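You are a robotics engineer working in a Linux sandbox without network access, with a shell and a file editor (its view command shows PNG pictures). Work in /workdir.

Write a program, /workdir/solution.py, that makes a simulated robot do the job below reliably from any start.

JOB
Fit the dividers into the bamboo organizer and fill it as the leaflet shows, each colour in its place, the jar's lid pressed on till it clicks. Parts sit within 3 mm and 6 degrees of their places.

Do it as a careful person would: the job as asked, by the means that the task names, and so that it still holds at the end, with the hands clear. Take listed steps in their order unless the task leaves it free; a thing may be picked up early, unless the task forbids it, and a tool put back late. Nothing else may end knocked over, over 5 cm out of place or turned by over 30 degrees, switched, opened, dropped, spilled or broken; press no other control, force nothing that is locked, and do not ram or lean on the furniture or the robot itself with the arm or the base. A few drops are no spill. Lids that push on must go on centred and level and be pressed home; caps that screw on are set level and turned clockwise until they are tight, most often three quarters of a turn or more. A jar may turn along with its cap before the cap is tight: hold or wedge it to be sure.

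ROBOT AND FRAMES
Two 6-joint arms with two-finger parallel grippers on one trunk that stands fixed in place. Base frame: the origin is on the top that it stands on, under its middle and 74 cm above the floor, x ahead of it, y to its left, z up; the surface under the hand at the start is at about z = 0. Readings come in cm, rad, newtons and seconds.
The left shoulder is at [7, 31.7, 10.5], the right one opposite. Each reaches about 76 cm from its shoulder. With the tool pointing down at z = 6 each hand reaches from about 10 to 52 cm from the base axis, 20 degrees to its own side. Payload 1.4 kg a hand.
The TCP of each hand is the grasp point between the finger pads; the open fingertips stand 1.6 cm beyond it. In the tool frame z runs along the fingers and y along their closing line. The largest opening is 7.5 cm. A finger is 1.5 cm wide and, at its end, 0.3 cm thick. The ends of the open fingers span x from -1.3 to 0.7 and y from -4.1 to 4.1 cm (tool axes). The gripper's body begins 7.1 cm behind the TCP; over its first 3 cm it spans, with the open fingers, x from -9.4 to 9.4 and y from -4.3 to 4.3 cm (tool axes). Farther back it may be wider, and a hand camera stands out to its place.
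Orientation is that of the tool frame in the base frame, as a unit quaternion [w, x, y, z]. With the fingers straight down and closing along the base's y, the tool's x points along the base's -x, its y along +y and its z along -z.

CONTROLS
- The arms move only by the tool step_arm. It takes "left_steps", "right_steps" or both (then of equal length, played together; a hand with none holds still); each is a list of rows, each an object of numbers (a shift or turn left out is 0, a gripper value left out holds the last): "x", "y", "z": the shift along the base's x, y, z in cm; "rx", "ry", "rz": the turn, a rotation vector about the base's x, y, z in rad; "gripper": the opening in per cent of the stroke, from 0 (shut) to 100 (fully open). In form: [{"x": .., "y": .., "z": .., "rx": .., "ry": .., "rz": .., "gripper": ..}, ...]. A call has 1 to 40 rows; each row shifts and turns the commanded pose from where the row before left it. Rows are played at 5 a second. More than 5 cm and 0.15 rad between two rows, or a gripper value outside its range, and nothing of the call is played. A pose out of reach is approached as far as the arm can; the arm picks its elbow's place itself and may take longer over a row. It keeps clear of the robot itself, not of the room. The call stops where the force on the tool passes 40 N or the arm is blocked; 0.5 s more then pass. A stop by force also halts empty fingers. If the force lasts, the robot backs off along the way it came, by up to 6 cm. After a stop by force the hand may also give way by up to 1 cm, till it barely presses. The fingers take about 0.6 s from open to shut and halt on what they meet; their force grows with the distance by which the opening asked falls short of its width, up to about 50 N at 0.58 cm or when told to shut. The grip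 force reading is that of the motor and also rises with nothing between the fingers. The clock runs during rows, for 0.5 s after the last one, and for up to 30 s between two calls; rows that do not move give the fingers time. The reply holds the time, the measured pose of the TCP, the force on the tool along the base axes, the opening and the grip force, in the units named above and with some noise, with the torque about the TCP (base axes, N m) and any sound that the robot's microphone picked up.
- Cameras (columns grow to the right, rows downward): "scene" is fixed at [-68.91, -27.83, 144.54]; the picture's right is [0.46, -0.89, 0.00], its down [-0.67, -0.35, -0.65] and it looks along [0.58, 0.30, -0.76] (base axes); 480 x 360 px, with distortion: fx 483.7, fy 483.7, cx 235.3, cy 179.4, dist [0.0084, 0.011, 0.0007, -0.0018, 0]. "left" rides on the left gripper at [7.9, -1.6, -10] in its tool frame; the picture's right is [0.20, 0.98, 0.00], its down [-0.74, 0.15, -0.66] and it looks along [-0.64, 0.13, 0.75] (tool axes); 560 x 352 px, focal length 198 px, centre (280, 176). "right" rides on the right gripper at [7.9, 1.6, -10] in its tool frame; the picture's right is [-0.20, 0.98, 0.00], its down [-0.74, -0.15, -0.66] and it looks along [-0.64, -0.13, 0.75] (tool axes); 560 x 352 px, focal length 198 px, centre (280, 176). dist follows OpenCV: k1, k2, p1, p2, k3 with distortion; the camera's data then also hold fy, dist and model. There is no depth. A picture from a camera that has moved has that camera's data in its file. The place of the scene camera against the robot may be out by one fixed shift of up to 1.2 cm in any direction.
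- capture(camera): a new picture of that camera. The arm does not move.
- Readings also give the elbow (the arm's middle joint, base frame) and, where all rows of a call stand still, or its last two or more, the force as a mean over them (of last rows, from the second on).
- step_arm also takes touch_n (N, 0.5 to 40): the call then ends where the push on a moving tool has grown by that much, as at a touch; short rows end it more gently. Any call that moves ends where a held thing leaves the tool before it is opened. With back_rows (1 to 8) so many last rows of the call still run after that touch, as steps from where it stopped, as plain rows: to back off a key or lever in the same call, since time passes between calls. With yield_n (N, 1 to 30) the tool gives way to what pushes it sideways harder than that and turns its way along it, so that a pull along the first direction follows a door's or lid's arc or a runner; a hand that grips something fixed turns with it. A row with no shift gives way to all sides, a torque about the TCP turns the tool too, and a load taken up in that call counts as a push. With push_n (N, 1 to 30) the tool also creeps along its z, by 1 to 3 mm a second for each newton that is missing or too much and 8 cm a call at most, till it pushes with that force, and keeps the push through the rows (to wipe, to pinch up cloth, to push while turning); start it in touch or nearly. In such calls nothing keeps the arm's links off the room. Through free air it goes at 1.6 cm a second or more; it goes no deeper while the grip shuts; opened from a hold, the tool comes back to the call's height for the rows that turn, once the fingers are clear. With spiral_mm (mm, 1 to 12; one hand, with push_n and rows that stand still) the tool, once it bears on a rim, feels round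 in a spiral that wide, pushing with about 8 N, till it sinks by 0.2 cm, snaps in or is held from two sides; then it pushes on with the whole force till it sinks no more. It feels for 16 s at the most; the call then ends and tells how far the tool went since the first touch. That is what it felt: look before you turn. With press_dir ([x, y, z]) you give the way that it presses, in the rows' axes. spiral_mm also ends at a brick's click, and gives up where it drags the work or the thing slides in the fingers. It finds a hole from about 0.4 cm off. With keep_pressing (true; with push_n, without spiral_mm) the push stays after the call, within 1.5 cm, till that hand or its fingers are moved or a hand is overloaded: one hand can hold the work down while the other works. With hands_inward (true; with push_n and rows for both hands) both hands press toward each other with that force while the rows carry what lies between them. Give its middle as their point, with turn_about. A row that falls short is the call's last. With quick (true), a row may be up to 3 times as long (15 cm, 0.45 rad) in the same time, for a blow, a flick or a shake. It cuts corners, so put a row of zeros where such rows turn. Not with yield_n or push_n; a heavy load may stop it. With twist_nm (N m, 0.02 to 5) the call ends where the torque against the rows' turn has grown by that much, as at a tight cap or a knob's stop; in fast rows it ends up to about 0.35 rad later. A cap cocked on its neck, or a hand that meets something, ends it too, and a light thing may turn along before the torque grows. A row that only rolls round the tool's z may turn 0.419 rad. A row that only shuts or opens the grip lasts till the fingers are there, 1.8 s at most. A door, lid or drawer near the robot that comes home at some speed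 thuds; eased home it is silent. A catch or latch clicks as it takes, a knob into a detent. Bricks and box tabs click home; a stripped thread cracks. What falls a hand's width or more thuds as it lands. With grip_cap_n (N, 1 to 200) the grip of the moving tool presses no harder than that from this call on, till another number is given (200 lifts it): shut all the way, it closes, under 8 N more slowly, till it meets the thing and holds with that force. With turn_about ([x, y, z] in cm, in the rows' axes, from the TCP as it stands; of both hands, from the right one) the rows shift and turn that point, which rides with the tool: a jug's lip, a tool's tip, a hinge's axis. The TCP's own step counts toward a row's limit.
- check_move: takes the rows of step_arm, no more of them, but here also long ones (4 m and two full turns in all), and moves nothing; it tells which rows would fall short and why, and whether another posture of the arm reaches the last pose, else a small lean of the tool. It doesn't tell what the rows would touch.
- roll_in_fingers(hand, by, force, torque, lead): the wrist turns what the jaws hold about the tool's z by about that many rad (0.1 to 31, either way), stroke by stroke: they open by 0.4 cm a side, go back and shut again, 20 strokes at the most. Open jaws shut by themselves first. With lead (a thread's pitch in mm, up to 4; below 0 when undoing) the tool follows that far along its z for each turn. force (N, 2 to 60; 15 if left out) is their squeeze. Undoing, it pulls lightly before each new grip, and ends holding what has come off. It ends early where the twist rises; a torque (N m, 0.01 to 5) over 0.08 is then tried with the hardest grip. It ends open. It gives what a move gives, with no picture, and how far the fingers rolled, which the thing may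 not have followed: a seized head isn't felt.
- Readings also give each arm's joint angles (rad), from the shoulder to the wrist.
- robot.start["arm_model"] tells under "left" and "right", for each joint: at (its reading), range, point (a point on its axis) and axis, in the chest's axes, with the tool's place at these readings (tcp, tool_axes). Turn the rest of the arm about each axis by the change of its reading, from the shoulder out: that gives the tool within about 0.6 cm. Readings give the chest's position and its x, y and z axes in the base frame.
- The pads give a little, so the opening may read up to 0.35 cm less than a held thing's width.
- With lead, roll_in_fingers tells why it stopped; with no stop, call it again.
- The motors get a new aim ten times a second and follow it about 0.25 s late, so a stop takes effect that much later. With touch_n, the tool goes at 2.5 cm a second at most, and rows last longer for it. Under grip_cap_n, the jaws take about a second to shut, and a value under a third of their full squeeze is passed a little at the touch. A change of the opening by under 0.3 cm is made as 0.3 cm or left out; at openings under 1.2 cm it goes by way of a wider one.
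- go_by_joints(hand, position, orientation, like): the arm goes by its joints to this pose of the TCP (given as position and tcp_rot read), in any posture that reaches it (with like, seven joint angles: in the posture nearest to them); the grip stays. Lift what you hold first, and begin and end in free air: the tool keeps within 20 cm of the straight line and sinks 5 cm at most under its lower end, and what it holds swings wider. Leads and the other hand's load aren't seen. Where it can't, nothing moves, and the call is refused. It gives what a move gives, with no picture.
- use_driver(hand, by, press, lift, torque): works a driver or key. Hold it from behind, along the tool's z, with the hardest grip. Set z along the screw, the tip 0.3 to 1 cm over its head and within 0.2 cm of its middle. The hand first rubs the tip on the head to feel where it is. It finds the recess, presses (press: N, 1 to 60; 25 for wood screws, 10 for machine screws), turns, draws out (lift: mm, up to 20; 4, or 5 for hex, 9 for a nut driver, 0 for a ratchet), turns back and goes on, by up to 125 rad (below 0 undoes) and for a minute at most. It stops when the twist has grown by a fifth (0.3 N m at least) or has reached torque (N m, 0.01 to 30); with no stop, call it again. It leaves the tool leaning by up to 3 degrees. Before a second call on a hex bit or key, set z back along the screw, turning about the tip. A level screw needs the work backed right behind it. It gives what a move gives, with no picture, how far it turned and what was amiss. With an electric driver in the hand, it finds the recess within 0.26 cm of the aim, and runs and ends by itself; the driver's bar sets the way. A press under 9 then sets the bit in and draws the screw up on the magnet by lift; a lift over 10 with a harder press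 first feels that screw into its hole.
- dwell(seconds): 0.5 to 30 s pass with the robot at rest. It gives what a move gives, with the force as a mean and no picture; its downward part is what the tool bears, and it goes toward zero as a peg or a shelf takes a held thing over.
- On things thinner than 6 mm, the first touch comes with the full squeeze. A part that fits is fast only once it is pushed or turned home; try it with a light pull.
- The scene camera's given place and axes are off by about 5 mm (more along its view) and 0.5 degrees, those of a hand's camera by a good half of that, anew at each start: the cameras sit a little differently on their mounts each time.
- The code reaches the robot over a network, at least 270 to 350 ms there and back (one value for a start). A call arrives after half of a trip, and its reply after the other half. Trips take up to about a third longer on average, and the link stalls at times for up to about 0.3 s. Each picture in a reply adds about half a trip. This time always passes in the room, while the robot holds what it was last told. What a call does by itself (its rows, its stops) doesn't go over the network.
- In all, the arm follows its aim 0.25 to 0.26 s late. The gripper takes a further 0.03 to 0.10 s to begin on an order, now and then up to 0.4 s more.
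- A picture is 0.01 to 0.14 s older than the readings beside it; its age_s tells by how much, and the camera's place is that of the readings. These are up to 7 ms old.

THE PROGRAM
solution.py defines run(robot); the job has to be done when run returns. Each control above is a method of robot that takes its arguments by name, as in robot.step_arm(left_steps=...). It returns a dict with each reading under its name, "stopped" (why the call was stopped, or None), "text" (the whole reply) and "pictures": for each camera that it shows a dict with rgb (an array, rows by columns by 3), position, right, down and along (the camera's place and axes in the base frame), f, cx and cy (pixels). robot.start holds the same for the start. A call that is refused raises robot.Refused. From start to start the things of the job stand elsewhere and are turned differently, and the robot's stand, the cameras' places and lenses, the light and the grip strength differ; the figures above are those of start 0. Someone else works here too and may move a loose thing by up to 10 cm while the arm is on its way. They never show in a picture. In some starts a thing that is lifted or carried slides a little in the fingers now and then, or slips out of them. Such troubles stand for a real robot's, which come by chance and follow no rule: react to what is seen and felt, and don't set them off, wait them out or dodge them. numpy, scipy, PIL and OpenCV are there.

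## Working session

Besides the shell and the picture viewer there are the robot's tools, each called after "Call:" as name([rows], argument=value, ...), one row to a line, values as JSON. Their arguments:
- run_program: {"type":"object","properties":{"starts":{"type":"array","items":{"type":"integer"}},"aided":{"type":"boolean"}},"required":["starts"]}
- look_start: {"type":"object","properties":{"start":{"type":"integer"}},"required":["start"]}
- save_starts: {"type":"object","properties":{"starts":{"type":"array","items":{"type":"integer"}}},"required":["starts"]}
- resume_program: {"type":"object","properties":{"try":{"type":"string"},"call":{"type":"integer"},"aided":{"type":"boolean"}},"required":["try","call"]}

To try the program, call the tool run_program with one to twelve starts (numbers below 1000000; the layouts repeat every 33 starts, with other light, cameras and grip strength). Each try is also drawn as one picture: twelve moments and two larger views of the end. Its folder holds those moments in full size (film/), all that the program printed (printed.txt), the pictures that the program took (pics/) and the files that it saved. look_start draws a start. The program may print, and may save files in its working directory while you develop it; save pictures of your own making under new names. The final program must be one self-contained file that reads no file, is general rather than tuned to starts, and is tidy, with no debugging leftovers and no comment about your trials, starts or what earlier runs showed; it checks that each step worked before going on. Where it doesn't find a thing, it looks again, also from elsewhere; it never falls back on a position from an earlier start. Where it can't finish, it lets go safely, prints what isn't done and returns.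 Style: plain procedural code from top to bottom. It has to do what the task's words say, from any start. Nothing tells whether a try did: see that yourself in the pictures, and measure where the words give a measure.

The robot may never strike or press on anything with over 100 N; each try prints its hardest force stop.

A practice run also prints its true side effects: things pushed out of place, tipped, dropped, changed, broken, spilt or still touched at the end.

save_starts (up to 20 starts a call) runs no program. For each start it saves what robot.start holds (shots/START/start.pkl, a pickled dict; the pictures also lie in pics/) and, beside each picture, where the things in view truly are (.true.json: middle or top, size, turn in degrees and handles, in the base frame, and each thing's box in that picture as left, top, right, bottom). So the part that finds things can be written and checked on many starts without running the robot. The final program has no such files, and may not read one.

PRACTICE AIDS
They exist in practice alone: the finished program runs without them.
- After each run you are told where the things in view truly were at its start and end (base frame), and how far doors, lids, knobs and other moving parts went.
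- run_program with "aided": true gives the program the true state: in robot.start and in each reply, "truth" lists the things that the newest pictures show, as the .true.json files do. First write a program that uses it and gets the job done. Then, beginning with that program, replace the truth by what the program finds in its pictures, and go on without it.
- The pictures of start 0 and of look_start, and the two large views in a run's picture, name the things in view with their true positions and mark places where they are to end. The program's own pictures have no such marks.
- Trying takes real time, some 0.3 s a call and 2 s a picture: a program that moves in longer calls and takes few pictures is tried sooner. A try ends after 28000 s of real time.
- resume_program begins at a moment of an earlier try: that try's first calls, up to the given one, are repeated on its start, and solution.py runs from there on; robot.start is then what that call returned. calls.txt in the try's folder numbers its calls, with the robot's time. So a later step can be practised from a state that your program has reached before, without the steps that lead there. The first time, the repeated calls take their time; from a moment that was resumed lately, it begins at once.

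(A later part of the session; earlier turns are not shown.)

```bash
cd /workdir; ls; ls src tools; wc -l src/*.py
```

```text
__pycache__
build.py
main.py
pics
runs
shots
solution.py
src
start0
tools
v
src:
a_math.py
b_shapes.py
c_filter.py
d_vision.py
e_seeing.py
f_ways.py
g_moves.py
h_grips.py
i_put.py
j_drag.py
y_survey.py

tools:
__pycache__
cal1.py
cal2.py
cal3.py
cal4.py
cal5.py
cal6.py
col.py
colstat.py
det.py
dev.py
devrun.py
ed.py
fake.py
fing.py
geo0.py
kin.py
lab.py
lay.py
layouts.pkl
leaf.py
lf.py
map.py
mont.py
see.py
stc.py
stm.py
t1.py
t2.py
  161 src/a_math.py
  148 src/b_shapes.py
  157 src/c_filter.py
  257 src/d_vision.py
  264 src/e_seeing.py
  130 src/f_ways.py
   94 src/g_moves.py
  143 src/h_grips.py
  113 src/i_put.py
  189 src/j_drag.py
   47 src/y_survey.py
 1703 total
```

```bash
cd /workdir; cat src/a_math.py src/b_shapes.py src/c_filter.py
```

```text
"""Fit the dividers into the bamboo organizer and fill it as the leaflet shows.

The left arm does the work. Its hand camera measures the things, the held part and the
arm's own error by fitting shape models to the pictures, and one Kalman filter keeps all
of these estimates. Lengths are in cm, angles in rad, and poses are 4 x 4 matrices.
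"""
from types import SimpleNamespace

import cv2
import numpy as np
from scipy.sparse import csr_matrix
from scipy.sparse.csgraph import dijkstra
from scipy.spatial import ConvexHull
from scipy.spatial.transform import Rotation

DEG = np.pi / 180
S = SimpleNamespace()


class Trouble(Exception):
    """A step did not work."""


# ---------------------------------------------------------------- poses

def pose(x=0.0, y=0.0, z=0.0, yaw=0.0, pitch=0.0, roll=0.0):
    """Pose from a place and turns about z, y and x. Arrays give a stack of poses."""
    x, y, z, yaw, pitch, roll = np.broadcast_arrays(x, y, z, yaw, pitch, roll)
    ca, sa, cb, sb, cc, sc = (f(a) for a in (yaw, pitch, roll) for f in (np.cos, np.sin))
    zero = np.zeros(x.shape)
    rows = [ca * cb, ca * sb * sc - sa * cc, ca * sb * cc + sa * sc, x,
            sa * cb, sa * sb * sc + ca * cc, sa * sb * cc - ca * sc, y,
            -sb, cb * sc, cb * cc, z, zero, zero, zero, zero + 1]
    return np.stack(rows, -1).reshape(x.shape + (4, 4))


def tool_pose(x, y, z, heading, tilt):
    """Tool pointing down, its fingertips swung out along the heading by the tilt."""
    return pose(x, y, z, heading, np.pi - tilt)


def inverse(T):
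    return np.linalg.inv(T)


def carry(T, points):
    """Points given in the frame T, expressed in the frame that T is given in."""
    return points @ np.swapaxes(T[..., :3, :3], -1, -2) + T[..., None, :3, 3]


def from_twist(twist):
    T = np.eye(4)
    T[:3, :3] = cv2.Rodrigues(np.array(twist[3:], float))[0]
    T[:3, 3] = twist[:3]
    return T


def to_twist(T):
    return np.r_[T[:3, 3], Rotation.from_matrix(T[:3, :3]).as_rotvec()]


def adjoint(T):
    """Matrix that takes a twist from the frame T to the frame that T is given in."""
    R = T[:3, :3]
    return np.block([[R, np.cross(T[:3, 3], R.T).T], [np.zeros((3, 3)), R]])


def difference(start, goal):
    """Shift and turn, both along the base axes, that lead from one pose to another."""
    turn = Rotation.from_matrix(goal[:3, :3] @ start[:3, :3].T).as_rotvec()
    return np.r_[goal[:3, 3] - start[:3, 3], turn]


def shifted(T, step):
    """The pose after a shift and a turn along the base axes."""
    moved = from_twist(step) @ T
    moved[:3, 3] = T[:3, 3] + step[:3]
    return moved


def raised(T, height):
    return pose(z=height) @ T


def apart(start, goals):
    """How far a pose is from others, a turn counting as the way of a point 12 cm out."""
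    return norm(goals[..., :3, 3] - start[:3, 3]) + 8.5 * norm(norm(goals[..., :3, :3] - start[:3, :3]))


def yaw_of(T):
    return np.arctan2(T[..., 1, 0], T[..., 0, 0])


def wrap(angle):
    return (angle + np.pi) % (2 * np.pi) - np.pi


def norm(vectors):
    return np.linalg.norm(vectors, axis=-1)


def unit(vectors):
    return vectors / (norm(vectors)[..., None] + 1e-12)


def combinations(*choices):
    """Every combination of the choices, as one flat array for each of them."""
    return [grid.ravel() for grid in np.meshgrid(*choices, indexing='ij')]


# ---------------------------------------------------------------- the left arm

ARM_BASE = np.array([6.0, 30.0])
SHOULDER_OUT, SHOULDER_UP = 2.0, 10.5
UPPER_ARM, FOREARM, WRIST_LINK, ELBOW_BEND = 26.4, 25.22, 7.37, 0.2404
WRIST_IN_TOOL = np.array([-4.4, 0.0, -16.66, 1.0])
JOINT_RANGE = np.array([[-2.58, 3.01], [-1.53, 2.05], [0.42, 3.05],
                        [-1.535, 1.535], [0.04, 3.1], [-2.059, 2.059]])


def links_of(joints):
    """Frames on the six joints and of the tool, for one or many sets of joint angles."""
    q = np.moveaxis(joints, -1, 0)
    base = pose(*ARM_BASE, SHOULDER_UP, -q[0])
    shoulder = base @ pose(SHOULDER_OUT, pitch=q[1])
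    elbow = shoulder @ pose(z=UPPER_ARM, pitch=q[2] - ELBOW_BEND)
    bend = elbow @ pose(z=FOREARM, pitch=q[3] + ELBOW_BEND)
    wrist = bend @ pose(z=WRIST_LINK, roll=np.pi / 2 - q[4])
    roll = wrist @ pose(yaw=-q[5])
    return base, shoulder, elbow, bend, wrist, roll, roll @ pose(*-WRIST_IN_TOOL[:3])


def joints_for(tools):
    """Joint angles for tool poses. For a pose out of reach the elbow is straight."""
    wrist = tools @ WRIST_IN_TOOL
    out = wrist[..., :2] - ARM_BASE
    azimuth = np.arctan2(out[..., 1], out[..., 0])
    M = pose(yaw=-azimuth) @ tools
    pitch = np.arctan2(M[..., 0, 2], M[..., 2, 2]) % (2 * np.pi)
    r = norm(out) - SHOULDER_OUT - WRIST_LINK * np.sin(pitch)
    z = wrist[..., 2] - SHOULDER_UP - WRIST_LINK * np.cos(pitch)
    cosine = (r * r + z * z - UPPER_ARM ** 2 - FOREARM ** 2) / (2 * UPPER_ARM * FOREARM)
    fold = np.arccos(np.clip(cosine, -1, 1))
    lift = np.arctan2(r, z) - np.arctan2(FOREARM * np.sin(fold), UPPER_ARM + FOREARM * np.cos(fold))
    joints = np.stack([-azimuth, lift, fold + ELBOW_BEND, pitch - lift - fold - ELBOW_BEND,
                       np.pi / 2 + np.arcsin(np.clip(M[..., 1, 2], -1, 1)),
                       -np.arctan2(M[..., 1, 0], M[..., 1, 1])], -1)
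    return joints


def room_of(joints):
    """How far the joints stay inside their ranges. For the elbow, 1 cm of reach counts as 0.1."""
    room = np.minimum(joints - JOINT_RANGE[:, 0], JOINT_RANGE[:, 1] - joints)
    spare_reach = 6.45 * np.square((joints[..., 2] - ELBOW_BEND).clip(0)) - 0.21
    return np.minimum(room.min(-1), spare_reach / 10)


def joint_screws(joints):
    """The twist in the base frame that a turn of each joint gives the tool."""
    screws = [adjoint(link)[:, axis] for link, axis in zip(links_of(joints), (5, 4, 4, 4, 3, 5))]
    return np.array(screws).T * [-1, 1, 1, 1, -1, -1]


# ---------------------------------------------------------------- shapes

def solid(corners, colour):
    """A convex solid with its faces, and its edges as two ends and two face normals."""
    corners = np.array(corners, float)
    hull = ConvexHull(corners)
    normals = hull.equations[:, :3]
    edges = [[*corners[np.delete(triangle, k)], normals[face], normals[other]]
             for face, triangle in enumerate(hull.simplices)
             for k, other in enumerate(hull.neighbors[face])
             if other > face and normals[face] @ normals[other] < 0.9999]
    return dict(corners=corners, planes=np.unique(hull.equations.round(6), axis=0),
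                edges=np.array(edges), colour=colour)


def box(xs, ys, zs, colour):
    return solid([(x, y, z) for x in xs for y in ys for z in zs], colour)


def drum(profile, colour):
    """A round solid from pairs of radius and height."""
    angles = np.arange(24) * 15 * DEG
    return solid([(1.005 * r * np.cos(a), 1.005 * r * np.sin(a), z)
                  for r, z in profile for a in angles], colour)


def between(low, high, cuts, width):
    """The stretches from low to high that cuts of this width leave."""
    ends = [low, *(cut + side * width / 2 for cut in sorted(cuts) for side in (-1, 1)), high]
    return list(zip(ends[::2], ends[1::2]))


def shape(parts):
    """Convex solids joined into one shape. Its skin is a set of points along its edges."""
    most = max(len(part['planes']) for part in parts)
    corners = np.vstack([part['corners'] for part in parts])
    low, high = corners.min(0), corners.max(0)
    edges = np.vstack([part['edges'] for part in parts])
    skin = np.vstack([np.linspace(a, b, int(3 * norm(b - a)) + 2) for a, b in edges[:, :2]])
    skin = skin[np.unique((skin / 0.8).round(), axis=0, return_index=True)[1]]
    return SimpleNamespace(
        planes=np.array([np.resize(part['planes'], (most, 4)) for part in parts]),
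        colours=np.array([COLOUR_NAMES.index(part['colour']) for part in parts]),
        edges=edges, skin=skin, corners=corners, middle=(low + high) / 2, half=(high - low) / 2)


def organizer_shape():
    parts = [box((-10.4, 10.4), (-7.6, 7.6), (0, FLOOR), 'bamboo')]
    for side in (-1, 1):
        parts.append(box((-11, 11), (7.6 * side, 8.2 * side), (0, RIM), 'bamboo'))
        parts.append(box((10.4 * side, 11 * side), (-7.6, 7.6), (0, RIM), 'bamboo'))
        for xs in between(-10.4, 10.4, GROOVES_X if side > 0 else GROOVES_X[:2], GROOVE):
            parts.append(box(xs, (7.2 * side, 7.6 * side), (FLOOR, RIM), 'bamboo'))
        for ys in between(-7.2, 7.2, GROOVES_Y, GROOVE):
            parts.append(box((10 * side, 10.4 * side), ys, (FLOOR, RIM), 'bamboo'))
    return shape(parts)


def divider_shape(length, notches, notched_on_top):
    whole, cut = ((0, 2), (2, 4)) if notched_on_top else ((2, 4), (0, 2))
    parts = [box((-length / 2, length / 2), (-0.2, 0.2), whole, 'brown')]
    parts += [box(xs, (-0.2, 0.2), cut, 'brown')
              for xs in between(-length / 2, length / 2, notches, NOTCH)]
    return shape(parts)


def rack_shape():
    return shape([box((-4.5, 4.5), (-8.2, 8.2), (0, SLOT_FLOOR), 'pale')] +
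                 [box((-4.5, 4.5), ys, (SLOT_FLOOR, 1.7), 'pale')
                  for ys in between(-8.2, 8.2, SLOTS.values(), 0.6)])


def stand_shape():
    return shape([box((-5.4, 5.4), (-1.8, 1.8), (0, HOLE_FLOOR), 'white')] +
                 [box((-5.4, 5.4), (side * HOLE / 2, side * 1.8), (HOLE_FLOOR, 5.4), 'white')
                  for side in (-1, 1)] +
                 [box(xs, (-HOLE / 2, HOLE / 2), (HOLE_FLOOR, 5.4), 'white')
                  for xs in between(-5.4, 5.4, (-HOLE_PITCH, 0, HOLE_PITCH), HOLE)])


def polish_shape(colour):
    return shape([drum([(1.62, 0), (1.62, 3.0), (0.85, 4.3)], colour),
                  drum([(0.79, 4.3), (0.79, 8)], colour)])


def lipstick_shape(colour):
    return shape([drum([(0.99, 0), (0.99, 2.4)], 'black'),
                  drum([(0.99, 2.4), (0.99, 7.2)], colour)])


def finger_shape(side):
    """A finger, with its pad in the plane y = 0."""
    rings = [[(x, side * y, z) for x in (back, 0.72) for y in ys] for z, back, ys in
             [(1.42, -0.48, (0, 0.25)), (-1.23, -2.55, (0, 0.71)), (-6.6, -8.26, (0.69, 2.94))]]
    return shape([solid(rings[0] + rings[1], 'black'), solid(rings[1] + rings[2], 'black')])


# Mean and spread of each colour's redness, blueness and brightness against the table.
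COLOURS = {
    'table': [(0.0, 0.0, -0.1), (0.03, 0.03, 0.28)],
    'white': [(0.02, -0.01, 0.4), (0.03, 0.04, 0.22)],
    'black': [(0.0, 0.01, -1.4), (0.06, 0.06, 0.33)],
    'bamboo': [(0.26, -0.49, 0.0), (0.05, 0.08, 0.4)],
    'pale': [(0.16, -0.26, -0.1), (0.04, 0.06, 0.35)],
    'brown': [(0.39, -0.42, -0.6), (0.07, 0.1, 0.3)],
    'red': [(1.03, 0.06, -0.08), (0.22, 0.07, 0.33)],
    'teal': [(-0.78, 0.03, -0.25), (0.2, 0.05, 0.33)],
    'yellow': [(0.15, -1.05, 0.25), (0.06, 0.25, 0.33)],
    'blue': [(-0.25, 0.56, -0.12), (0.1, 0.12, 0.35)],
    'pink': [(0.56, 0.2, 0.2), (0.06, 0.06, 0.3)],
    'orange': [(0.7, -0.82, 0.2), (0.07, 0.17, 0.3)],
    'purple': [(0.38, 0.67, -0.18), (0.08, 0.13, 0.33)],
    'green': [(-0.26, -0.21, -0.15), (0.07, 0.06, 0.4)],
}
COLOUR_NAMES = list(COLOURS)
FLOOR, RIM, GROOVE, NOTCH, SLOT_FLOOR = 0.6, 4.6, 0.48, 0.5, 0.5
GROOVES_X, GROOVES_Y = (-5.8, -1.4, 4.4), (-3.0, 1.4)
HOLE, HOLE_PITCH, HOLE_FLOOR = 2.25, 3.4, 2.75
SLOTS = {'first long divider': 3.4, 'second long divider': 6.8, 'first cross divider': -3.4,
         'second cross divider': 0.0, 'short divider': -6.8}
FINGERS = ['finger -', 'finger +']
ROBOT_PARTS = ['trunk', 'arm base', 'right hand']
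DIVIDERS = list(SLOTS)
POLISHES = [colour + ' polish' for colour in ('red', 'teal', 'yellow', 'blue')]
LIPSTICKS = [colour + ' lipstick' for colour in ('pink', 'orange', 'purple')]

SHAPES = {
    'organizer': organizer_shape(),
    'rack': rack_shape(),
    **{name: divider_shape(20.6, GROOVES_X, True) for name in DIVIDERS[:2]},
    **{name: divider_shape(15.0, GROOVES_Y, False) for name in DIVIDERS[2:4]},
    'short divider': divider_shape(10.2, [-1.0], False),
    **{name: polish_shape(name.split()[0]) for name in POLISHES},
    **{name: lipstick_shape(name.split()[0]) for name in LIPSTICKS},
    'stand': stand_shape(),
    'jar': shape([drum([(2.5, 0), (2.5, 6.3)], 'green'),
                  drum([(2.27, 6.3), (2.27, 7)], 'green')]),
    'lid': shape([drum([(2.6, 0), (2.6, 1.4)], 'white')]),
    'leaflet': shape([solid([(x, y, z) for y in (-21, 21)
                             for x, z in ((0, 0), (14, 26.5), (19.3, 0))], 'white')]),
    'trunk': shape([drum([(6.5, 0), (6.5, 10)], 'black'), drum([(3.5, 10), (3.5, 60)], 'black')]),
    'arm base': shape([drum([(4.5, 0), (4.5, 13)], 'black')]),
    'right hand': shape([drum([(5, -2), (10, 6), (10, 30)], 'black')]),
    'finger -': finger_shape(-1),
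    'finger +': finger_shape(1),
}


# ---------------------------------------------------------------- estimates

EXACT = np.zeros(6)
HAND_SPREAD = np.repeat([0.13, 0.3 * DEG], 3)
JOINT_ERROR_SPREAD = np.array([0.7, 0.9, 1.0, 4.0, 1.5, 2.0]) * DEG


def start_estimates(start):
    """Set up the joints' errors and a frame for each part of the arm and each shape."""
    names = ['base', 'hand', 'camera', *SHAPES]
    S.frames = {name: SimpleNamespace(parent=None, local=np.eye(4), at=slice(6 * k + 6, 6 * k + 12))
                for k, name in enumerate(names)}
    S.joint_error = np.zeros(6)
    S.covariance = np.diag(np.r_[JOINT_ERROR_SPREAD ** 2, np.zeros(6 * len(names))])
    S.known, S.lost = [], set()
    S.mount = inverse(read_pose(start)) @ camera_pose(start['pictures']['left'])
    set_frame('base', None, np.eye(4), [2.0] * 3 + [0.8 * DEG] * 3)
    set_frame('hand', 'arm', np.eye(4), HAND_SPREAD)
    set_frame('camera', 'hand', S.mount, [0.25] * 3 + [0.35 * DEG] * 3)
    for finger in FINGERS:
        set_frame(finger, 'hand', np.eye(4), EXACT)
    set_frame('arm base', None, pose(*ARM_BASE), EXACT)
    set_frame('right hand', None, pose(*start['right_position']), EXACT)
    for divider, y in SLOTS.items():
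        set_frame(divider, 'rack', pose(0, y, SLOT_FLOOR), [0.1, 0.04, 0.01, 0.01, 0.001, 0.003])
    # In the middle of the work space the fingertips are read right to some millimetres.
    S.reading = tool_pose(40, 24, 8, 0, 0)
    note_reading(S.reading)
    hold_to('hand', None, S.reading, [0.6] * 3 + [1.0] * 3)
    note_reply(start)


def read_pose(reply):
    T = pose(*reply['left_position'])
    T[:3, :3] = Rotation.from_quat(np.roll(reply['left_tcp_rot'], -1)).as_matrix()
    return T


def camera_pose(picture):
    T = pose(*picture['position'])
    axes = np.array([picture['right'], picture['down'], picture['along']]).T
    T[:3, :3] = Rotation.from_matrix(axes).as_matrix()
    return T


def note_reply(reply):
    S.reply = reply
    S.opening = reply['left_opening']
    for finger, side in zip(FINGERS, (-1, 1)):
        S.frames[finger].local = pose(y=side * S.opening / 2)
    note_reading(read_pose(reply))


def note_reading(reading):
    """Take in a new pose reading. The farther the hand went, the less its error is known."""
    kept = np.exp(-apart(S.reading, reading) / 30)
    hand = S.frames['hand']
    hand.local = from_twist(kept * to_twist(hand.local))
    S.covariance[hand.at] *= kept
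    S.covariance[:, hand.at] *= kept
    loosen('hand', np.sqrt(1 - kept ** 2) * HAND_SPREAD)
    S.reading, S.joints = reading, joints_for(reading)
    work_out_arm()


def work_out_arm():
    S.arm = links_of(S.joints + S.joint_error)[-1]
    S.screws = joint_screws(S.joints + S.joint_error)


def place_of(name):
    """The estimated pose of a frame in the base frame."""
    if name is None:
        return np.eye(4)
    if name == 'arm':
        return S.frames['base'].local @ S.arm
    return place_of(S.frames[name].parent) @ S.frames[name].local


def relative(name, other):
    return inverse(place_of(other)) @ place_of(name)


def sensitivity(name, other=None):
    """How the pose of a frame against another, in its own axes, depends on the state."""
    rows = np.zeros((6, len(S.covariance)))
    for link, sign in ((name, 1), (other, -1)):
        while link is not None:
            if link == 'arm':
                rows[:, :6] += sign * adjoint(place_of('base')) @ S.screws
                link = 'base'
            rows[:, S.frames[link].at] += sign * adjoint(place_of(link))
            link = S.frames[link].parent
    return adjoint(inverse(place_of(name))) @ rows


def uncertainty(name, other=None):
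    rows = sensitivity(name, other)
    return rows @ S.covariance @ rows.T


def set_frame(name, parent, local, spread):
    """Start a frame anew at this pose, independent of all that was known of it."""
    frame = S.frames[name]
    frame.parent, frame.local = parent, np.array(local)
    S.covariance[frame.at] = 0
    S.covariance[:, frame.at] = 0
    loosen(name, spread)


def loosen(name, spread, axes=np.eye(4)):
    """Allow for a frame having moved by this much, along axes that are given in it."""
    at, change = S.frames[name].at, adjoint(axes) * spread
    S.covariance[at, at] += change @ change.T


def loosen_on_table(name, shift, turn):
    """Allow for a thing having slid and turned on its support."""
    upright = inverse(place_of(name))
    upright[:3, 3] = 0
    loosen(name, [shift, shift, 0.005, 5e-4, 5e-4, turn], upright)


def attach(name, parent):
    """From now on the frame rides with this parent."""
    frame = S.frames[name]
    change = np.eye(len(S.covariance))
    change[frame.at] = sensitivity(name, parent)
    frame.local, frame.parent = relative(name, parent), parent
    S.covariance = change @ S.covariance @ change.T


def update(name, other, information, twist):
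    """Take in that a frame lies off by this twist against another."""
    rows = sensitivity(name, other)
    spread = S.covariance @ rows.T
    gain = spread @ np.linalg.solve(np.eye(6) + information @ rows @ spread, information)
    S.covariance = S.covariance - gain @ spread.T
    S.covariance = (S.covariance + S.covariance.T) / 2
    change = gain @ twist
    S.joint_error = S.joint_error + change[:6]
    work_out_arm()
    for frame in S.frames.values():
        frame.local = frame.local @ from_twist(change[frame.at])


def hold_to(name, other, target, spread):
    """Take in that a frame lies at this pose against another, within the spread."""
    update(name, other, np.diag(1 / np.square(spread)), to_twist(inverse(relative(name, other)) @ target))


def riding_with(name):
    """A known thing and all that rides with it."""
    return [name] + [rider for other in S.known if S.frames[other].parent == name
                     for rider in riding_with(other)]
```

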